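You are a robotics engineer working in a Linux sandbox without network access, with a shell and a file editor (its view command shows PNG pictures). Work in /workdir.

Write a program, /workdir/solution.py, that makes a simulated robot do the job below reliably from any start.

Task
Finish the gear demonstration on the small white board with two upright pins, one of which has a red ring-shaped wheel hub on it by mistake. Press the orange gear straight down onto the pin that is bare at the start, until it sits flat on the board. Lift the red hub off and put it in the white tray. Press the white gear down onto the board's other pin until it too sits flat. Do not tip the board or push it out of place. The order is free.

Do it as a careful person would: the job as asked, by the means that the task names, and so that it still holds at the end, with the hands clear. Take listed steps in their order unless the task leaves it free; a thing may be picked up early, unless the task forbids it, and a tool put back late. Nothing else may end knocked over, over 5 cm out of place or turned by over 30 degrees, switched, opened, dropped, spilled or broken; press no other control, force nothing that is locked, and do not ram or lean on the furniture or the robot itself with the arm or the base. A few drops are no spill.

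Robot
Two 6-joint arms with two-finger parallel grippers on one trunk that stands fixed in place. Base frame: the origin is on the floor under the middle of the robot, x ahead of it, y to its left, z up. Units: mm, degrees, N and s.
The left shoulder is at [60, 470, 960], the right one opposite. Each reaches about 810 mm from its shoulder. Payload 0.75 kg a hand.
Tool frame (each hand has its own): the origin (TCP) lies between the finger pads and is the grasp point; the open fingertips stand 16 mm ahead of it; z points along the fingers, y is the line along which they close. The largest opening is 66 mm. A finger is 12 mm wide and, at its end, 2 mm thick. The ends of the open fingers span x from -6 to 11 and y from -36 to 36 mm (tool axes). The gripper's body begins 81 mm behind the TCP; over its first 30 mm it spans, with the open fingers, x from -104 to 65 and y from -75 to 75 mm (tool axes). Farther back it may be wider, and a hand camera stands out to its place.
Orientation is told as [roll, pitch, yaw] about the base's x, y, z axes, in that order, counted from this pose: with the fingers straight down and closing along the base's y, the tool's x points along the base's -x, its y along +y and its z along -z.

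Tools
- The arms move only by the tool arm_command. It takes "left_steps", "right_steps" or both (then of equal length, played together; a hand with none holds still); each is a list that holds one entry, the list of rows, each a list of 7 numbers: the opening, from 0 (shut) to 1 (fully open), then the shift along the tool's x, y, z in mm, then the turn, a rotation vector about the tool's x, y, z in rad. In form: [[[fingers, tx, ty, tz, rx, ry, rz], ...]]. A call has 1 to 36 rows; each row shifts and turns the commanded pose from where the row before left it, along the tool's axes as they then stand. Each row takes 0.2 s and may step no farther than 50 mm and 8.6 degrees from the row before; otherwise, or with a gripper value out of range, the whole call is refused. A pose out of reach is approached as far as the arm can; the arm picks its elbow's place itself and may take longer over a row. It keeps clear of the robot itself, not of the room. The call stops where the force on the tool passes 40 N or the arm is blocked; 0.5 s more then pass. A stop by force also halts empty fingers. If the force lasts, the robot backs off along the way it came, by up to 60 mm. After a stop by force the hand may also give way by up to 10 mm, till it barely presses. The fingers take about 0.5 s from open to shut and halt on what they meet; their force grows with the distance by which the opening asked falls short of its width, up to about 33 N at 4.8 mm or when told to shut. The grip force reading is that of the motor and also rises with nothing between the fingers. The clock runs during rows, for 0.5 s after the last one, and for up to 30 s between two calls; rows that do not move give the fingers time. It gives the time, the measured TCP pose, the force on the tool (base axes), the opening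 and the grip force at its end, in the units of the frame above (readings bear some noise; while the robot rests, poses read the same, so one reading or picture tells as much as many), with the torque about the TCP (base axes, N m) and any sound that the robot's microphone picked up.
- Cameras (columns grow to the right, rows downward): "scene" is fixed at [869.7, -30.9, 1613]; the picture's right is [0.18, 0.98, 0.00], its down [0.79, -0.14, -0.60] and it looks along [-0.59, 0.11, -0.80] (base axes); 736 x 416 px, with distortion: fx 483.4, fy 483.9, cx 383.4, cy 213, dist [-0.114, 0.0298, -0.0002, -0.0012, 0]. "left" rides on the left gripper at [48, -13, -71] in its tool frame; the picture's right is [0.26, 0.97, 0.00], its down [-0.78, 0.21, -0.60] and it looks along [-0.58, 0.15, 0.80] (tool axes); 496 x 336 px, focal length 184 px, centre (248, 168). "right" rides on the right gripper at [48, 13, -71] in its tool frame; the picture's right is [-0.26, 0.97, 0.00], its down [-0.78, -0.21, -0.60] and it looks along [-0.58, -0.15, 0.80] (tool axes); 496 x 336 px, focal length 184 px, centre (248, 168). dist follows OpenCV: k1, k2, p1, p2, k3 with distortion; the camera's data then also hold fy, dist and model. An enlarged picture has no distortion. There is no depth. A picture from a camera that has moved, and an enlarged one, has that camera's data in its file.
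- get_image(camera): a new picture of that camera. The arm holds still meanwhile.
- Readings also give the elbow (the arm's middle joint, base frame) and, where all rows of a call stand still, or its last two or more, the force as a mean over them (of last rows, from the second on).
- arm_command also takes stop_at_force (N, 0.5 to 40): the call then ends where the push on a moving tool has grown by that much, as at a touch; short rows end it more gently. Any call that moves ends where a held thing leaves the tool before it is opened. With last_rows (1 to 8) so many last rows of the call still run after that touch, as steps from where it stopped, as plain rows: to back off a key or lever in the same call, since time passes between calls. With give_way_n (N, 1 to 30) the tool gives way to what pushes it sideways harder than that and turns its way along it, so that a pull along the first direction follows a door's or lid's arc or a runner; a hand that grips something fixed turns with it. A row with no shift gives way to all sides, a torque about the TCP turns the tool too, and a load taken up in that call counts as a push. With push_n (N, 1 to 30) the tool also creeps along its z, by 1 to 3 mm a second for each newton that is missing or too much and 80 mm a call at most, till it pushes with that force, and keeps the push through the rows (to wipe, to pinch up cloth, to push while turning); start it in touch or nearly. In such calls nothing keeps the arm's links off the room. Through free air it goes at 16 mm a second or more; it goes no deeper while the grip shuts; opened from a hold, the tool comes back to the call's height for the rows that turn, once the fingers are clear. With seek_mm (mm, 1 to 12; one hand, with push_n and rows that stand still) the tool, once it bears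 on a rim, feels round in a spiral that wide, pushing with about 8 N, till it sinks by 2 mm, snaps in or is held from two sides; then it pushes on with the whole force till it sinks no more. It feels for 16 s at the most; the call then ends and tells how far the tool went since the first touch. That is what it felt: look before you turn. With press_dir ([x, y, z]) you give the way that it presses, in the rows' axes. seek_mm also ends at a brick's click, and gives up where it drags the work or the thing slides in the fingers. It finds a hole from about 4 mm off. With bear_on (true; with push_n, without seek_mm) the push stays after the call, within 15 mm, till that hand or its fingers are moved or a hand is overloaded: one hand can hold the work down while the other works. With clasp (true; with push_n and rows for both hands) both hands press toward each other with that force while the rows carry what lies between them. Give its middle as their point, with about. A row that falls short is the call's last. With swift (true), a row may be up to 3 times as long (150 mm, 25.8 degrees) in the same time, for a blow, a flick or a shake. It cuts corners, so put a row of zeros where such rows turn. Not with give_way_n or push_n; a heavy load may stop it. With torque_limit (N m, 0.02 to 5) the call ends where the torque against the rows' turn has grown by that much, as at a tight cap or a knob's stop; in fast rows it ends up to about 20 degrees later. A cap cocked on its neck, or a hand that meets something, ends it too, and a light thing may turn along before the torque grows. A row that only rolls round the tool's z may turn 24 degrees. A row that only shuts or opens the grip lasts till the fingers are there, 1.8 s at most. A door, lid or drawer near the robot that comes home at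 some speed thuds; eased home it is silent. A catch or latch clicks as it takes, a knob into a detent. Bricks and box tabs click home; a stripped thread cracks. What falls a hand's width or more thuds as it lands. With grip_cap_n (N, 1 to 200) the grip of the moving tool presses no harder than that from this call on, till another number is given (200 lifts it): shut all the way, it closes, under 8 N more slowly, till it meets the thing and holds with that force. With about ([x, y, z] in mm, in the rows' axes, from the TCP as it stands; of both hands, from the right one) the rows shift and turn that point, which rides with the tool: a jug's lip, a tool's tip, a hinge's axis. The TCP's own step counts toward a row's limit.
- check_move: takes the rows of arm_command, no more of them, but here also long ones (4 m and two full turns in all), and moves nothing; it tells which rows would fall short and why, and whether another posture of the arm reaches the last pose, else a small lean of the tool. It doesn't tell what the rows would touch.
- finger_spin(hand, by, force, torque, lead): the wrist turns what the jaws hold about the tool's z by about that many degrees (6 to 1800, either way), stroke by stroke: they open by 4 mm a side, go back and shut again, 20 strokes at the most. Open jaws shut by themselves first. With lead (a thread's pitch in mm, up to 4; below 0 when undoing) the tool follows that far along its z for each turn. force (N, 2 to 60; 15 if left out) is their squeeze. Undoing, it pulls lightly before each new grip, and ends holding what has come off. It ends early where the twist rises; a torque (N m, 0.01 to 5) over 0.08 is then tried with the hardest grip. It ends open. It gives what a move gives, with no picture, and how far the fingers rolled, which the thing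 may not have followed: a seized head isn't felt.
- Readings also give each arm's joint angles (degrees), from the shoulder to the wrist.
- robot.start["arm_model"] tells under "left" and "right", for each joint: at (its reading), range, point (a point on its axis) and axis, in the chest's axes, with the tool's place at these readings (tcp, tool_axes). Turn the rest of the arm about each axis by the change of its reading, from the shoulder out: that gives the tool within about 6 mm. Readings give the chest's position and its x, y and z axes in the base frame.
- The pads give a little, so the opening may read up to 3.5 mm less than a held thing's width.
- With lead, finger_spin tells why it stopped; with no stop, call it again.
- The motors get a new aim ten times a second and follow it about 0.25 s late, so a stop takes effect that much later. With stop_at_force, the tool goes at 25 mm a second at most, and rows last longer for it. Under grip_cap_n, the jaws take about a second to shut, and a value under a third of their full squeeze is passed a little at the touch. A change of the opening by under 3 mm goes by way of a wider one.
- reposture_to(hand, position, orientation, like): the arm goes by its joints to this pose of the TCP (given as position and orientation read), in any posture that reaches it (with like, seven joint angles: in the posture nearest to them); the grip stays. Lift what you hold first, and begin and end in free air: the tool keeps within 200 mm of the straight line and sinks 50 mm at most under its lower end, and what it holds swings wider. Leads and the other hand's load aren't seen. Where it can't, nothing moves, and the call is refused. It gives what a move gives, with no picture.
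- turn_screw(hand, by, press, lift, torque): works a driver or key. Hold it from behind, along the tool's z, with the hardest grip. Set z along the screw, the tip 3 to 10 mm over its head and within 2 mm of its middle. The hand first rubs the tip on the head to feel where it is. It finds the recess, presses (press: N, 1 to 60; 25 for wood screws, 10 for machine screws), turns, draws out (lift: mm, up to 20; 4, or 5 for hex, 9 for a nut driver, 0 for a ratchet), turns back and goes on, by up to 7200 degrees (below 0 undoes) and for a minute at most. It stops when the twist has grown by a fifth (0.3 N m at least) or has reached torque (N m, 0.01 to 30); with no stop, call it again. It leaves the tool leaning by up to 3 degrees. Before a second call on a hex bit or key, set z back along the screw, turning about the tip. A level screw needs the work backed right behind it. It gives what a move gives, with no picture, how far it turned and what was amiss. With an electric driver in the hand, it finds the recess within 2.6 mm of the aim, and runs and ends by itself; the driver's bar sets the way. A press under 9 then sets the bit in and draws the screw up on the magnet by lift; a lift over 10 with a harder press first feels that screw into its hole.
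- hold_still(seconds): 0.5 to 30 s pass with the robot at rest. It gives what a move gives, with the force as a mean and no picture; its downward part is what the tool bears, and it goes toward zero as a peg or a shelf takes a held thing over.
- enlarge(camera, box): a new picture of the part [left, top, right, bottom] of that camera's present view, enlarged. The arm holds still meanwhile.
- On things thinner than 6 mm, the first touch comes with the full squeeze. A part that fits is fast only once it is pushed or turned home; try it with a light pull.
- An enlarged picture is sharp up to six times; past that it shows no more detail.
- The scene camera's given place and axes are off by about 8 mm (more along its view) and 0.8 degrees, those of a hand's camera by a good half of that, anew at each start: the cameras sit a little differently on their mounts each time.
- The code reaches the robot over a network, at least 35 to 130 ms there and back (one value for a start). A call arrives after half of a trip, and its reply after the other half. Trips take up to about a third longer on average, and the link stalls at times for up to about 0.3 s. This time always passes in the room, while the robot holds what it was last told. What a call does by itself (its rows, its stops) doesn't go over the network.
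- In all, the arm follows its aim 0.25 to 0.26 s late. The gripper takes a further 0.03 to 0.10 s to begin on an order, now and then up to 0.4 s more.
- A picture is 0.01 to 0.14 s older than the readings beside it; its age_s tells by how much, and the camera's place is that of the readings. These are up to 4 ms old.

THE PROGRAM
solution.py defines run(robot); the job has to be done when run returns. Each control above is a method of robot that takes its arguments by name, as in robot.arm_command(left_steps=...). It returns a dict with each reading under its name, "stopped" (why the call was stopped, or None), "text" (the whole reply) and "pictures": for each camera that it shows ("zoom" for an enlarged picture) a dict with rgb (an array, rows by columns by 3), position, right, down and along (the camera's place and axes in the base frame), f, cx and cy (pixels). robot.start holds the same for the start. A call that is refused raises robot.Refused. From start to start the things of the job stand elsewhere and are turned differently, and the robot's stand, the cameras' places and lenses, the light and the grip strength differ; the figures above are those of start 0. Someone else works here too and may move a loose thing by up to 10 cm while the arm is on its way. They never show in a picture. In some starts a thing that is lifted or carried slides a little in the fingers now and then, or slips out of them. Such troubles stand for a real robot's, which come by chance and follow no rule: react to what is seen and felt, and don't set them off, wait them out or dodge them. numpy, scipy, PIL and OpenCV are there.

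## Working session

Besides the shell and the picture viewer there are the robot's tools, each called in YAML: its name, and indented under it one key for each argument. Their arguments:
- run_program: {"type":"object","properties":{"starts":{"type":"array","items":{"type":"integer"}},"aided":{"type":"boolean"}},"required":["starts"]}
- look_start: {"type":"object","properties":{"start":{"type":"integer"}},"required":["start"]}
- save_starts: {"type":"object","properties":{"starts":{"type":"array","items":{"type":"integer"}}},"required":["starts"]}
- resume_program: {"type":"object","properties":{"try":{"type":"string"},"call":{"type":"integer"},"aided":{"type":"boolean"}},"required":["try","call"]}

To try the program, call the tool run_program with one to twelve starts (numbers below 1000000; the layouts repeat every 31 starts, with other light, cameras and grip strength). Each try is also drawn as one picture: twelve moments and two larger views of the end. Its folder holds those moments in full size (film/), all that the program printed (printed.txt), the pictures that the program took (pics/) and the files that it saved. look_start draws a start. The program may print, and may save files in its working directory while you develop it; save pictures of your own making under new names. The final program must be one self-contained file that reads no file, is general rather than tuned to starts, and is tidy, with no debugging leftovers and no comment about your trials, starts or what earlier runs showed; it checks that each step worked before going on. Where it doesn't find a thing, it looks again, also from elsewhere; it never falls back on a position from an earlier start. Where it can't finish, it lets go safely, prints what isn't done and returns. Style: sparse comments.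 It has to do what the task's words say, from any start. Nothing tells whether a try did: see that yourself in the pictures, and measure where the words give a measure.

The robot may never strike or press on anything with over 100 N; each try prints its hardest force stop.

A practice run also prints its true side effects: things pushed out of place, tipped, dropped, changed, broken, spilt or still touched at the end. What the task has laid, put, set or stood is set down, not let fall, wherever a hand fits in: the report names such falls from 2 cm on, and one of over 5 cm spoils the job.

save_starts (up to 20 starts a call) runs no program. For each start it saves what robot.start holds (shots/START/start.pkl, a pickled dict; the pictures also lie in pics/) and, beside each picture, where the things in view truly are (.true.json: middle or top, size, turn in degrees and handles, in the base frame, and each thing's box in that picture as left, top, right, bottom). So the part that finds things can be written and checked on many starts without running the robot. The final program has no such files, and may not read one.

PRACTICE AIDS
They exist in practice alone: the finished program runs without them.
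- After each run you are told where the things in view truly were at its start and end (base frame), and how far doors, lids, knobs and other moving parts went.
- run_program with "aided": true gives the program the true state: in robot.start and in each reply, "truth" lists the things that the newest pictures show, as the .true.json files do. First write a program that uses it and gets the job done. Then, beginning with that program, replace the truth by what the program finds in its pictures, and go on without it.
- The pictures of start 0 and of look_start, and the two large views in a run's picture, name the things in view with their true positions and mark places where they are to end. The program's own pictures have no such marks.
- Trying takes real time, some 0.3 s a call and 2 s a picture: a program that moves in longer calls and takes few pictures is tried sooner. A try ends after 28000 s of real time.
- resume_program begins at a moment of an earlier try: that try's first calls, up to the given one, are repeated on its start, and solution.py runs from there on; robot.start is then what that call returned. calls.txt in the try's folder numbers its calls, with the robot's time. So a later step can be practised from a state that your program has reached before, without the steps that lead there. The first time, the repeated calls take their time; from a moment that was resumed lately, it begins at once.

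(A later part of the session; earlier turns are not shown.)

run_program:
  starts: [212,213,214,215,216,217,218,219,220,221]

```text
start 212: the program ran to its end; ended at 141 s after 90 calls; force stops 0; side effects: none; picture: runs/027_start212/film.png
truly, at the start (base frame, mm): bored gear middle [424.0, 87.0, 904.0], turned -93.0 degrees; first gear pin top [399.0, 170.0, 908.0], turned -90.0 degrees; wheel hub middle [457.0, 166.0, 913.0], turned 0.0 degrees; white sorting tray top [419.0, -70.0, 903.0], turned 0.0 degrees; bored gear middle [435.0, 275.0, 904.0], turned -157.0 degrees; second gear pin top [457.0, 170.0, 908.0], turned -90.0 degrees; sorting tray middle [419.0, -70.0, 911.0], turned 0.0 degrees; glue stick middle [640.0, 450.0, 948.0], turned 0.0 degrees; gear board middle [429.0, 170.0, 913.0], turned 0.0 degrees; second island drawer middle [486.0, 351.0, 784.0], slid to 0.0 (shut 0.0, open 312.0); hex driver middle [740.0, 470.0, 910.0], turned 80.0 degrees; printed cube middle [599.0, 120.0, 914.0], turned 25.0 degrees; second pull-out board middle [528.0, 351.0, 681.0], slid to 0.0 (shut 0.0, open 300.0); printed cube middle [669.0, 30.0, 914.0], turned 50.0 degrees; third island drawer middle [486.0, -233.0, 784.0], slid to 0.0 (shut 0.0, open 312.0); test dowel middle [840.0, 450.0, 985.0], turned 0.0 degrees
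truly, at the end (base frame, mm): bored gear middle [399.0, 168.0, 912.0], turned -88.0 degrees; first gear pin top [400.0, 169.0, 908.0], turned -90.0 degrees; wheel hub middle [421.0, -71.0, 908.0], turned -13.0 degrees; white sorting tray top [419.0, -70.0, 903.0], turned 0.0 degrees; bored gear middle [459.0, 168.0, 912.0], turned -164.0 degrees; second gear pin top [458.0, 169.0, 908.0], turned -90.0 degrees; gear board middle [430.0, 169.0, 913.0], turned 0.0 degrees; glue stick middle [640.0, 450.0, 948.0], turned 0.0 degrees; white printer model dial middle [665.0, -475.0, 940.0], turned to -0.0 degrees (shut 0.0, open 60.0); third island drawer middle [486.0, -233.0, 784.0], slid to 0.0 (shut 0.0, open 312.0); wheel hub rib middle [433.0, -74.0, 910.0], slid to -0.0 (shut 0.0, open 2.0); sorting tray middle [419.0, -70.0, 911.0], turned 0.0 degrees; printed cube middle [599.0, 120.0, 914.0], turned 25.0 degrees
truly, parts that move: second island drawer slides from 0 (shut) to 312 (open) mm: 0 at the start, 0 to 0 on the way, 0 at the end; second pull-out board slides from 0 (shut) to 300 (open) mm: 0 at the start, 0 to 0 on the way, 0 at the end; third island drawer slides from 0 (shut) to 312 (open) mm: 0 at the start, 0 to 0 on the way, 0 at the end; white printer model dial turns from 0 (shut) to 60 (open) degrees: -0 at the start, -0 to -0 on the way, -0 at the end; wheel hub rib slides from 0 (shut) to 2 (open) mm: -0 at the start, -0 to -0 on the way, -0 at the end; third pull-out board slides from 0 (shut) to 300 (open) mm: 0 at the start, 0 to 0 on the way, 0 at the end
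Done: both gears sit on their pins and the hub is in the tray.

start 213: the program ran to its end; ended at 177 s after 101 calls; force stops 0; side effects: none; picture: runs/027_start213/film.png
truly, at the start (base frame, mm): bored gear middle [329.0, 99.0, 904.0], turned 117.0 degrees; first gear pin top [419.0, 170.0, 908.0], turned -90.0 degrees; wheel hub middle [477.0, 166.0, 913.0], turned 0.0 degrees; white sorting tray top [439.0, -70.0, 903.0], turned 0.0 degrees; bored gear middle [441.0, 331.0, 904.0], turned -103.0 degrees; second gear pin top [477.0, 170.0, 908.0], turned -90.0 degrees; sorting tray middle [439.0, -70.0, 911.0], turned 0.0 degrees; gear board middle [449.0, 170.0, 913.0], turned 0.0 degrees; third island drawer middle [436.0, -233.0, 784.0], slid to 0.0 (shut 0.0, open 312.0); printed cube middle [619.0, 120.0, 914.0], turned 25.0 degrees; second island drawer middle [436.0, 351.0, 784.0], slid to 0.0 (shut 0.0, open 312.0); printed cube middle [689.0, 30.0, 914.0], turned 50.0 degrees; glue stick middle [590.0, 450.0, 948.0], turned 0.0 degrees
truly, at the end (base frame, mm): bored gear middle [418.0, 168.0, 912.0], turned 127.0 degrees; first gear pin top [419.0, 169.0, 908.0], turned -90.0 degrees; wheel hub middle [441.0, -74.0, 908.0], turned -16.0 degrees; white sorting tray top [439.0, -70.0, 903.0], turned 0.0 degrees; bored gear middle [476.0, 168.0, 912.0], turned -109.0 degrees; second gear pin top [477.0, 169.0, 908.0], turned -90.0 degrees; glue stick middle [590.0, 450.0, 948.0], turned 0.0 degrees; gear board middle [449.0, 169.0, 913.0], turned 0.0 degrees; white printer model dial middle [615.0, -475.0, 940.0], turned to -0.0 degrees (shut 0.0, open 60.0); sorting tray middle [439.0, -70.0, 911.0], turned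 0.0 degrees; hex driver middle [690.0, 470.0, 910.0], turned 80.0 degrees; white printer bed carriage middle [673.0, -625.0, 1021.0], slid to -0.0 (shut -50.0, open 30.0); white printer build plate middle [673.0, -625.0, 1057.0], turned -90.0 degrees; printed cube middle [619.0, 120.0, 914.0], turned 25.0 degrees
truly, parts that move: third island drawer slides from 0 (shut) to 312 (open) mm: 0 at the start, 0 to 0 on the way, 0 at the end; second island drawer slides from 0 (shut) to 312 (open) mm: 0 at the start, 0 to 0 on the way, 0 at the end; second pull-out board slides from 0 (shut) to 300 (open) mm: 0 at the start, 0 to 0 on the way, 0 at the end; white printer bed carriage slides from -50 (shut) to 30 (open) mm: -0 at the start, -0 to -0 on the way, -0 at the end; wheel hub rib slides from 0 (shut) to 2 (open) mm: -0 at the start, -0 to -0 on the way, -0 at the end; white printer model dial turns from 0 (shut) to 60 (open) degrees: -0 at the start, -0 to -0 on the way, -0 at the end
Done: both gears sit on their pins and the hub is in the tray.

start 214: the program ran to its end; ended at 131 s after 79 calls; force stops 0; side effects: none; picture: runs/027_start214/film.png
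truly, at the start (base frame, mm): bored gear middle [411.0, -20.0, 904.0], turned -145.0 degrees; first gear pin top [375.0, 70.0, 908.0], turned -90.0 degrees; wheel hub middle [433.0, 66.0, 913.0], turned 0.0 degrees; white sorting tray top [395.0, -170.0, 903.0], turned 0.0 degrees; bored gear middle [330.0, 175.0, 904.0], turned -15.0 degrees; second gear pin top [433.0, 70.0, 908.0], turned -90.0 degrees; sorting tray middle [395.0, -170.0, 911.0], turned 0.0 degrees; gear board middle [405.0, 70.0, 913.0], turned 0.0 degrees; glue stick middle [590.0, 350.0, 948.0], turned 0.0 degrees; second island drawer middle [436.0, 251.0, 784.0], slid to 0.0 (shut 0.0, open 312.0); printed cube middle [575.0, 20.0, 914.0], turned 25.0 degrees; hex driver middle [690.0, 370.0, 910.0], turned 80.0 degrees; third island drawer middle [436.0, -333.0, 784.0], slid to 0.0 (shut 0.0, open 312.0); printed cube middle [645.0, -70.0, 914.0], turned 50.0 degrees; second pull-out board middle [478.0, 251.0, 681.0], slid to 0.0 (shut 0.0, open 300.0)
truly, at the end (base frame, mm): bored gear middle [373.0, 71.0, 912.0], turned -160.0 degrees; first gear pin top [374.0, 70.0, 908.0], turned -90.0 degrees; wheel hub middle [395.0, -170.0, 908.0], turned 8.0 degrees; white sorting tray top [395.0, -170.0, 903.0], turned 0.0 degrees; bored gear middle [431.0, 69.0, 912.0], turned -2.0 degrees; second gear pin top [432.0, 70.0, 908.0], turned -90.0 degrees; sorting tray middle [395.0, -170.0, 911.0], turned 0.0 degrees; glue stick middle [590.0, 350.0, 948.0], turned 0.0 degrees; third island drawer middle [436.0, -333.0, 784.0], slid to 0.0 (shut 0.0, open 312.0); gear board middle [404.0, 70.0, 913.0], turned 0.0 degrees; hex driver middle [690.0, 370.0, 910.0], turned 80.0 degrees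; memory stick middle [665.0, -230.0, 905.0], turned 30.0 degrees
truly, parts that move: second island drawer slides from 0 (shut) to 312 (open) mm: 0 at the start, 0 to 0 on the way, 0 at the end; third island drawer slides from 0 (shut) to 312 (open) mm: 0 at the start, 0 to 0 on the way, 0 at the end; second pull-out board slides from 0 (shut) to 300 (open) mm: 0 at the start, 0 to 0 on the way, 0 at the end; white printer model dial turns from 0 (shut) to 60 (open) degrees: -0 at the start, -0 to -0 on the way, -0 at the end; third pull-out board slides from 0 (shut) to 300 (open) mm: 0 at the start, 0 to 0 on the way, 0 at the end; wheel hub rib slides from 0 (shut) to 2 (open) mm: -0 at the start, -0 to -0 on the way, -0 at the end
Done: both gears sit on their pins and the hub is in the tray.

start 215: the program ran to its end; ended at 341 s after 212 calls; force stops 0; side effects: none; picture: runs/027_start215/film.png
truly, at the start (base frame, mm): bored gear middle [469.0, 0.0, 904.0], turned -29.0 degrees; first gear pin top [495.0, 120.0, 908.0], turned -90.0 degrees; wheel hub middle [553.0, 116.0, 913.0], turned 0.0 degrees; white sorting tray top [515.0, -120.0, 903.0], turned 0.0 degrees; bored gear middle [533.0, 208.0, 904.0], turned -69.0 degrees; second gear pin top [553.0, 120.0, 908.0], turned -90.0 degrees; gear board middle [525.0, 120.0, 913.0], turned 0.0 degrees; sorting tray middle [515.0, -120.0, 911.0], turned 0.0 degrees; second island drawer middle [436.0, 301.0, 784.0], slid to 0.0 (shut 0.0, open 312.0); glue stick middle [590.0, 400.0, 948.0], turned 0.0 degrees; third island drawer middle [436.0, -283.0, 784.0], slid to 0.0 (shut 0.0, open 312.0); printed cube middle [695.0, 70.0, 914.0], turned 25.0 degrees
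truly, at the end (base frame, mm): bored gear middle [498.0, 115.0, 912.0], turned -21.0 degrees; first gear pin top [498.0, 115.0, 908.0], turned -91.0 degrees; wheel hub middle [513.0, -120.0, 908.0], turned -32.0 degrees; white sorting tray top [515.0, -120.0, 903.0], turned 0.0 degrees; bored gear middle [556.0, 114.0, 912.0], turned -52.0 degrees; second gear pin top [556.0, 115.0, 908.0], turned -91.0 degrees; glue stick middle [590.0, 400.0, 948.0], turned 0.0 degrees; third island drawer middle [436.0, -283.0, 784.0], slid to 0.0 (shut 0.0, open 312.0); white printer model dial middle [615.0, -525.0, 940.0], turned to -0.0 degrees (shut 0.0, open 60.0); sorting tray middle [515.0, -120.0, 911.0], turned 0.0 degrees; gear board middle [528.0, 115.0, 913.0], turned -1.0 degrees; hex driver middle [690.0, 420.0, 910.0], turned 80.0 degrees
truly, parts that move: second island drawer slides from 0 (shut) to 312 (open) mm: 0 at the start, 0 to 0 on the way, 0 at the end; third island drawer slides from 0 (shut) to 312 (open) mm: 0 at the start, 0 to 0 on the way, 0 at the end; second pull-out board slides from 0 (shut) to 300 (open) mm: 0 at the start, 0 to 0 on the way, 0 at the end; white printer model dial turns from 0 (shut) to 60 (open) degrees: -0 at the start, -0 to -0 on the way, -0 at the end; wheel hub rib slides from 0 (shut) to 2 (open) mm: -0 at the start, -0 to -0 on the way, -0 at the end; third pull-out board slides from 0 (shut) to 300 (open) mm: 0 at the start, 0 to 0 on the way, 0 at the end
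Done: both gears sit on their pins and the hub is in the tray.

start 216: the program ran to its end; ended at 170 s after 110 calls; force stops 0; side effects: none; picture: runs/027_start216/film.png
truly, at the start (base frame, mm): bored gear middle [538.0, 35.0, 904.0], turned -159.0 degrees; first gear pin top [534.0, 170.0, 908.0], turned -90.0 degrees; wheel hub middle [592.0, 166.0, 913.0], turned 0.0 degrees; white sorting tray top [554.0, -70.0, 903.0], turned 0.0 degrees; bored gear middle [433.0, 300.0, 904.0], turned -77.0 degrees; second gear pin top [592.0, 170.0, 908.0], turned -90.0 degrees; sorting tray middle [554.0, -70.0, 911.0], turned 0.0 degrees; gear board middle [564.0, 170.0, 913.0], turned 0.0 degrees; second island drawer middle [486.0, 351.0, 784.0], slid to 0.0 (shut 0.0, open 312.0); third island drawer middle [486.0, -233.0, 784.0], slid to 0.0 (shut 0.0, open 312.0); glue stick middle [640.0, 450.0, 948.0], turned 0.0 degrees
truly, at the end (base frame, mm): bored gear middle [533.0, 168.0, 912.0], turned -152.0 degrees; first gear pin top [534.0, 168.0, 908.0], turned -91.0 degrees; wheel hub middle [523.0, -68.0, 908.0], turned -29.0 degrees; white sorting tray top [554.0, -70.0, 903.0], turned 0.0 degrees; bored gear middle [592.0, 166.0, 912.0], turned -80.0 degrees; second gear pin top [592.0, 167.0, 908.0], turned -91.0 degrees; glue stick middle [640.0, 450.0, 948.0], turned 0.0 degrees; second island drawer middle [486.0, 351.0, 784.0], slid to 0.0 (shut 0.0, open 312.0); gear board middle [564.0, 168.0, 913.0], turned -1.0 degrees; white printer model dial middle [665.0, -475.0, 940.0], turned to -0.0 degrees (shut 0.0, open 60.0); third island drawer middle [486.0, -233.0, 784.0], slid to 0.0 (shut 0.0, open 312.0);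 sorting tray middle [554.0, -70.0, 911.0], turned 0.0 degrees
truly, parts that move: second island drawer slides from 0 (shut) to 312 (open) mm: 0 at the start, 0 to 0 on the way, 0 at the end; third island drawer slides from 0 (shut) to 312 (open) mm: 0 at the start, 0 to 0 on the way, 0 at the end; white printer model dial turns from 0 (shut) to 60 (open) degrees: -0 at the start, -0 to -0 on the way, -0 at the end; second pull-out board slides from 0 (shut) to 300 (open) mm: 0 at the start, 0 to 0 on the way, 0 at the end; wheel hub rib slides from 0 (shut) to 2 (open) mm: -0 at the start, -0 to -0 on the way, -0 at the end; third pull-out board slides from 0 (shut) to 300 (open) mm: 0 at the start, 0 to 0 on the way, 0 at the end
Done: both gears sit on their pins and the hub is in the tray.

start 217: the program ran to its end; ended at 193 s after 118 calls; force stops 0; side effects: none; picture: runs/027_start217/film.png
truly, at the start (base frame, mm): bored gear middle [468.0, 84.0, 904.0], turned -20.0 degrees; first gear pin top [533.0, 170.0, 908.0], turned -90.0 degrees; wheel hub middle [591.0, 166.0, 913.0], turned 0.0 degrees; white sorting tray top [553.0, -70.0, 903.0], turned 0.0 degrees; bored gear middle [425.0, 253.0, 904.0], turned 84.0 degrees; second gear pin top [591.0, 170.0, 908.0], turned -90.0 degrees; sorting tray middle [553.0, -70.0, 911.0], turned 0.0 degrees; gear board middle [563.0, 170.0, 913.0], turned 0.0 degrees; third island drawer middle [486.0, -233.0, 784.0], slid to 0.0 (shut 0.0, open 312.0); second island drawer middle [486.0, 351.0, 784.0], slid to 0.0 (shut 0.0, open 312.0)
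truly, at the end (base frame, mm): bored gear middle [532.0, 169.0, 912.0], turned -11.0 degrees; first gear pin top [533.0, 169.0, 908.0], turned -91.0 degrees; wheel hub middle [554.0, -71.0, 908.0], turned -34.0 degrees; white sorting tray top [553.0, -70.0, 903.0], turned 0.0 degrees; bored gear middle [590.0, 168.0, 912.0], turned 101.0 degrees; second gear pin top [591.0, 168.0, 908.0], turned -91.0 degrees; second island drawer middle [486.0, 351.0, 784.0], slid to 0.0 (shut 0.0, open 312.0); glue stick middle [640.0, 450.0, 948.0], turned 0.0 degrees; gear board middle [563.0, 169.0, 913.0], turned -1.0 degrees; white printer model dial middle [665.0, -475.0, 940.0], turned to -0.0 degrees (shut 0.0, open 60.0); third island drawer middle [486.0, -233.0, 784.0], slid to 0.0 (shut 0.0, open 312.0); sorting tray middle [553.0, -70.0, 911.0], turned 0.0 degrees; hex driver middle [740.0, 470.0, 910.0], turned 80.0 degrees
truly, parts that move: third island drawer slides from 0 (shut) to 312 (open) mm: 0 at the start, 0 to 0 on the way, 0 at the end; second island drawer slides from 0 (shut) to 312 (open) mm: 0 at the start, 0 to 0 on the way, 0 at the end; white printer model dial turns from 0 (shut) to 60 (open) degrees: -0 at the start, -0 to -0 on the way, -0 at the end; second pull-out board slides from 0 (shut) to 300 (open) mm: 0 at the start, 0 to 0 on the way, 0 at the end; wheel hub rib slides from 0 (shut) to 2 (open) mm: -0 at the start, -0 to -0 on the way, -0 at the end; third pull-out board slides from 0 (shut) to 300 (open) mm: 0 at the start, 0 to 0 on the way, 0 at the end
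Done: both gears sit on their pins and the hub is in the tray.

start 218: the program ran to its end; ended at 158 s after 99 calls; force stops 0; side effects: none; picture: runs/027_start218/film.png
truly, at the start (base frame, mm): bored gear middle [379.0, -4.0, 904.0], turned -139.0 degrees; first gear pin top [485.0, 70.0, 908.0], turned -90.0 degrees; wheel hub middle [543.0, 66.0, 913.0], turned 0.0 degrees; white sorting tray top [505.0, -170.0, 903.0], turned 0.0 degrees; bored gear middle [457.0, 235.0, 904.0], turned -24.0 degrees; second gear pin top [543.0, 70.0, 908.0], turned -90.0 degrees; sorting tray middle [505.0, -170.0, 911.0], turned 0.0 degrees; gear board middle [515.0, 70.0, 913.0], turned 0.0 degrees; second island drawer middle [436.0, 251.0, 784.0], slid to 0.0 (shut 0.0, open 312.0); glue stick middle [590.0, 350.0, 948.0], turned 0.0 degrees; third island drawer middle [436.0, -333.0, 784.0], slid to 0.0 (shut 0.0, open 312.0)
truly, at the end (base frame, mm): bored gear middle [485.0, 68.0, 912.0], turned -128.0 degrees; first gear pin top [485.0, 68.0, 908.0], turned -91.0 degrees; wheel hub middle [508.0, -169.0, 908.0], turned -41.0 degrees; white sorting tray top [505.0, -170.0, 903.0], turned 0.0 degrees; bored gear middle [543.0, 66.0, 912.0], turned -35.0 degrees; second gear pin top [543.0, 67.0, 908.0], turned -91.0 degrees; glue stick middle [590.0, 350.0, 948.0], turned 0.0 degrees; third island drawer middle [436.0, -333.0, 784.0], slid to 0.0 (shut 0.0, open 312.0); sorting tray middle [505.0, -170.0, 911.0], turned 0.0 degrees; second island drawer middle [436.0, 251.0, 784.0], slid to 0.0 (shut 0.0, open 312.0); hex driver middle [690.0, 370.0, 910.0], turned 80.0 degrees; gear board middle [515.0, 68.0, 913.0], turned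 -1.0 degrees; third pull-out board middle [478.0, -333.0, 681.0], slid to 0.0 (shut 0.0, open 300.0)
truly, parts that move: second island drawer slides from 0 (shut) to 312 (open) mm: 0 at the start, 0 to 0 on the way, 0 at the end; third island drawer slides from 0 (shut) to 312 (open) mm: 0 at the start, 0 to 0 on the way, 0 at the end; white printer model dial turns from 0 (shut) to 60 (open) degrees: -0 at the start, -0 to -0 on the way, -0 at the end; third pull-out board slides from 0 (shut) to 300 (open) mm: 0 at the start, 0 to 0 on the way, 0 at the end; second pull-out board slides from 0 (shut) to 300 (open) mm: 0 at the start, 0 to 0 on the way, 0 at the end; wheel hub rib slides from 0 (shut) to 2 (open) mm: -0 at the start, -0 to -0 on the way, -0 at the end
Done: both gears sit on their pins and the hub is in the tray.

start 219: the program ran to its end; ended at 182 s after 110 calls; force stops 0; side effects: none; picture: runs/027_start219/film.png
truly, at the start (base frame, mm): bored gear middle [433.0, -4.0, 904.0], turned -126.0 degrees; first gear pin top [465.0, 120.0, 908.0], turned -90.0 degrees; wheel hub middle [523.0, 116.0, 913.0], turned 0.0 degrees; white sorting tray top [485.0, -120.0, 903.0], turned 0.0 degrees; bored gear middle [381.0, 274.0, 904.0], turned -152.0 degrees; second gear pin top [523.0, 120.0, 908.0], turned -90.0 degrees; gear board middle [495.0, 120.0, 913.0], turned 0.0 degrees; second island drawer middle [486.0, 301.0, 784.0], slid to 0.0 (shut 0.0, open 312.0); white printer model dial middle [665.0, -525.0, 940.0], turned to -0.0 degrees (shut 0.0, open 60.0); white printer bed carriage middle [723.0, -675.0, 1021.0], slid to -0.0 (shut -50.0, open 30.0); glue stick middle [640.0, 400.0, 948.0], turned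 0.0 degrees; white printer build plate middle [723.0, -675.0, 1057.0], turned -90.0 degrees; white printer gantry middle [708.0, -675.0, 1232.0], slid to -0.0 (shut -100.0, open 10.0); printed cube middle [665.0, 70.0, 914.0], turned 25.0 degrees; sorting tray middle [485.0, -120.0, 911.0], turned 0.0 degrees; hex driver middle [740.0, 420.0, 910.0], turned 80.0 degrees
truly, at the end (base frame, mm): bored gear middle [465.0, 118.0, 912.0], turned -115.0 degrees; first gear pin top [465.0, 119.0, 908.0], turned -90.0 degrees; wheel hub middle [487.0, -119.0, 908.0], turned -33.0 degrees; white sorting tray top [485.0, -120.0, 903.0], turned 0.0 degrees; bored gear middle [523.0, 118.0, 912.0], turned -159.0 degrees; second gear pin top [523.0, 119.0, 908.0], turned -90.0 degrees; glue stick middle [640.0, 400.0, 948.0], turned 0.0 degrees; second island drawer middle [486.0, 301.0, 784.0], slid to 0.0 (shut 0.0, open 312.0); third island drawer middle [486.0, -283.0, 784.0], slid to 0.0 (shut 0.0, open 312.0); sorting tray middle [485.0, -120.0, 911.0], turned 0.0 degrees; gear board middle [495.0, 119.0, 913.0], turned 0.0 degrees; white printer model dial middle [665.0, -525.0, 940.0], turned to -0.0 degrees (shut 0.0, open 60.0); hex driver middle [740.0, 420.0, 910.0], turned 80.0 degrees
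truly, parts that move: second island drawer slides from 0 (shut) to 312 (open) mm: 0 at the start, 0 to 0 on the way, 0 at the end; white printer model dial turns from 0 (shut) to 60 (open) degrees: -0 at the start, -0 to -0 on the way, -0 at the end; white printer bed carriage slides from -50 (shut) to 30 (open) mm: -0 at the start, -0 to -0 on the way, -0 at the end; white printer gantry slides from -100 (shut) to 10 (open) mm: -0 at the start, -0 to -0 on the way, -0 at the end; wheel hub rib slides from 0 (shut) to 2 (open) mm: -0 at the start, -0 to -0 on the way, -0 at the end; third island drawer slides from 0 (shut) to 312 (open) mm: 0 at the start, 0 to 0 on the way, 0 at the end
Done: both gears sit on their pins and the hub is in the tray.

start 220: the program ran to its end; ended at 145 s after 95 calls; force stops 0; side effects: none; picture: runs/027_start220/film.png
truly, at the start (base frame, mm): bored gear middle [351.0, 79.0, 904.0], turned -68.0 degrees; first gear pin top [450.0, 105.0, 908.0], turned -90.0 degrees; wheel hub middle [508.0, 101.0, 913.0], turned 0.0 degrees; white sorting tray top [470.0, -135.0, 903.0], turned 0.0 degrees; bored gear middle [481.0, 249.0, 904.0], turned 7.0 degrees; second gear pin top [508.0, 105.0, 908.0], turned -90.0 degrees; sorting tray middle [470.0, -135.0, 911.0], turned 0.0 degrees; gear board middle [480.0, 105.0, 913.0], turned 0.0 degrees; glue stick middle [590.0, 450.0, 948.0], turned 0.0 degrees; second island drawer middle [436.0, 351.0, 784.0], slid to 0.0 (shut 0.0, open 312.0); third island drawer middle [436.0, -233.0, 784.0], slid to 0.0 (shut 0.0, open 312.0); hex driver middle [690.0, 470.0, 910.0], turned 80.0 degrees; printed cube middle [650.0, 55.0, 914.0], turned 25.0 degrees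; second pull-out board middle [478.0, 351.0, 681.0], slid to 0.0 (shut 0.0, open 300.0)
truly, at the end (base frame, mm): bored gear middle [447.0, 103.0, 912.0], turned -56.0 degrees; first gear pin top [447.0, 103.0, 908.0], turned -90.0 degrees; wheel hub middle [470.0, -136.0, 908.0], turned -38.0 degrees; white sorting tray top [470.0, -135.0, 903.0], turned 0.0 degrees; bored gear middle [505.0, 102.0, 912.0], turned 6.0 degrees; second gear pin top [505.0, 103.0, 908.0], turned -90.0 degrees; glue stick middle [590.0, 450.0, 948.0], turned 0.0 degrees; white printer model dial middle [615.0, -475.0, 940.0], turned to -0.0 degrees (shut 0.0, open 60.0); sorting tray middle [470.0, -135.0, 911.0], turned 0.0 degrees; third island drawer middle [436.0, -233.0, 784.0], slid to 0.0 (shut 0.0, open 312.0); gear board middle [477.0, 103.0, 913.0], turned 0.0 degrees; hex driver middle [690.0, 470.0, 910.0], turned 80.0 degrees; white printer bed carriage middle [673.0, -625.0, 1021.0], slid to -0.0 (shut -50.0, open 30.0); white printer build plate middle [673.0, -625.0, 1057.0], turned -90.0 degrees
truly, parts that move: second island drawer slides from 0 (shut) to 312 (open) mm: 0 at the start, 0 to 0 on the way, 0 at the end; third island drawer slides from 0 (shut) to 312 (open) mm: 0 at the start, 0 to 0 on the way, 0 at the end; second pull-out board slides from 0 (shut) to 300 (open) mm: 0 at the start, 0 to 0 on the way, 0 at the end; white printer bed carriage slides from -50 (shut) to 30 (open) mm: -0 at the start, -0 to -0 on the way, -0 at the end; wheel hub rib slides from 0 (shut) to 2 (open) mm: -0 at the start, -0 to -0 on the way, -0 at the end; third pull-out board slides from 0 (shut) to 300 (open) mm: 0 at the start, 0 to 0 on the way, 0 at the end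; white printer model dial turns from 0 (shut) to 60 (open) degrees: -0 at the start, -0 to -0 on the way, -0 at the end
Done: both gears sit on their pins and the hub is in the tray.

start 221: the program ran to its end; ended at 223 s after 132 calls; force stops 0; side effects: none; picture: runs/027_start221/film.png
truly, at the start (base frame, mm): bored gear middle [504.0, 6.0, 904.0], turned 53.0 degrees; first gear pin top [531.0, 120.0, 908.0], turned -90.0 degrees; wheel hub middle [589.0, 116.0, 913.0], turned 0.0 degrees; white sorting tray top [551.0, -120.0, 903.0], turned 0.0 degrees; bored gear middle [453.0, 255.0, 904.0], turned -49.0 degrees; second gear pin top [589.0, 120.0, 908.0], turned -90.0 degrees; sorting tray middle [551.0, -120.0, 911.0], turned 0.0 degrees; gear board middle [561.0, 120.0, 913.0], turned 0.0 degrees; second island drawer middle [486.0, 301.0, 784.0], slid to 0.0 (shut 0.0, open 312.0); third island drawer middle [486.0, -283.0, 784.0], slid to 0.0 (shut 0.0, open 312.0); glue stick middle [640.0, 400.0, 948.0], turned 0.0 degrees
truly, at the end (base frame, mm): bored gear middle [529.0, 119.0, 912.0], turned 37.0 degrees; first gear pin top [530.0, 120.0, 908.0], turned -90.0 degrees; wheel hub middle [549.0, -118.0, 908.0], turned -29.0 degrees; white sorting tray top [551.0, -120.0, 903.0], turned 0.0 degrees; bored gear middle [588.0, 118.0, 912.0], turned -65.0 degrees; second gear pin top [588.0, 119.0, 908.0], turned -90.0 degrees; glue stick middle [640.0, 400.0, 948.0], turned 0.0 degrees; second island drawer middle [486.0, 301.0, 784.0], slid to 0.0 (shut 0.0, open 312.0); third island drawer middle [486.0, -283.0, 784.0], slid to 0.0 (shut 0.0, open 312.0); sorting tray middle [551.0, -120.0, 911.0],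 turned 0.0 degrees; wheel hub rib middle [560.0, -124.0, 910.0], slid to -0.0 (shut 0.0, open 2.0); gear board middle [560.0, 119.0, 913.0], turned 0.0 degrees
truly, parts that move: second island drawer slides from 0 (shut) to 312 (open) mm: 0 at the start, 0 to 0 on the way, 0 at the end; third island drawer slides from 0 (shut) to 312 (open) mm: 0 at the start, 0 to 0 on the way, 0 at the end; white printer model dial turns from 0 (shut) to 60 (open) degrees: -0 at the start, -0 to -0 on the way, -0 at the end; second pull-out board slides from 0 (shut) to 300 (open) mm: 0 at the start, 0 to 0 on the way, 0 at the end; wheel hub rib slides from 0 (shut) to 2 (open) mm: -0 at the start, -0 to -0 on the way, -0 at the end; third pull-out board slides from 0 (shut) to 300 (open) mm: 0 at the start, 0 to 0 on the way, 0 at the end
Done: both gears sit on their pins and the hub is in the tray.
```

```bash
cd /workdir && ls && cat build.sh && wc -l src/*.py && python dev/rep.py '027*' 2>&1 | tail -60
```

```text
__pycache__
build.sh
dev
out
pics
runs
shots
solution.py
src
src_v1
src_v2
src_v3
src_v4
start0
#!/bin/bash
# usage: build.sh [dev files...]
cd /workdir; cat src/*.py "$@" > solution.py; python -m py_compile solution.py && wc -l solution.py
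  487 src/a_vision.py
  161 src/b_arm.py
   71 src/c_eye.py
  591 src/d_job.py
 1310 total
== 027_start212  140.5  pics 42
   [L orange 10] MOUNT@25.3:3looks [L hub 30] 59.4 !! TEXT ight_elbow: [16.5, -484.7, 1261.5] | left joints allow a turn about the tool's z of: [170.0, -170.0] | ches 61.9 !! FAIL in put_in_tray the left arm was stopped: stopped in row 7 (left hand): the held thing left the tool; the co LET_GO@61.9 spot@66.4hub [L hub 30] PICK@69.8:1looks [L white 10] MOUNT@111.4:4looks
   low #17h0.09 cpu 16
== 027_start213  176.9  pics 64
   [L orange 10] 19.9 !! FAIL in pick the orange is not where it was LET_GO@19.9 spot@30.5orange [L orange 10] MOUNT@48.8:5looks [L hub 35] PICK@80.4:1looks [L white 10] MOUNT@124.3:10looks
   low #4o0.13 #5o0.06 cpu 36
== 027_start214  130.9  pics 41
   [R orange 25] MOUNT@25.9:6looks [R hub 30] PICK@60.5:1looks [L white 10] MOUNT@102.3:3looks
   low #36b0.73 cpu 18
== 027_start215  340.9  pics 152
   [L orange 25] MOUNT@29.0:3looks [L hub 20] [R hub 20] 82.0 !! FAIL in pick the hub is not where it was LET_GO@82.0 spot@87.4hub spot@93.8hub [R hub 10] PICK@97.8:1looks [L white 25] MOUNT@141.0:38looks
   low #20h0.15 #21h0.10 #135b0.72 cpu 57
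== 027_start216  169.9  pics 49
   [L orange 30] MOUNT@25.4:4looks [L hub 20] [R hub 30] PICK@81.6:1looks spot@113.3tray [L white 25] MOUNT@138.6:4looks
   low #27t0.40 #28t0.39 #49w0.67 cpu 24
== 027_start217  193.4  pics 55
   spot@13.8board [L orange 10] MOUNT@37.0:10looks [L hub 25] [R hub 30] PICK@124.6:1looks [L white 30] MOUNT@172.6:2looks
   low #1b0.36 cpu 31
== 027_start218  158.1  pics 40
   [L orange 15] MOUNT@31.1:2looks [L hub 25] [R hub 10] PICK@81.7:1looks [L white 30] MOUNT@132.2:3looks
   low  cpu 13
== 027_start219  181.4  pics 63
   [L orange 20] MOUNT@25.1:4looks [L hub 15] [R hub 15] PICK@84.2:1looks [L white 15] MOUNT@124.4:10looks
   low  cpu 23
== 027_start220  145.3  pics 37
   [L orange 10] MOUNT@26.4:3looks [L hub 15] [R hub 10] PICK@82.8:1looks [L white 15] MOUNT@123.3:2looks
   low  cpu 12
== 027_start221  222.8  pics 58
   spot@16.3orange [L orange 40] [L orange 20] MOUNT@58.1:4looks [L hub 25] [R hub 25] OVERFALSE@130.7 spot@134.3tray PICK@117.6:1looks [L white 30] MOUNT@172.7:6looks
   low #3o0.08 #29t0.51 #30t0.55 #53b0.72 cpu 37
```

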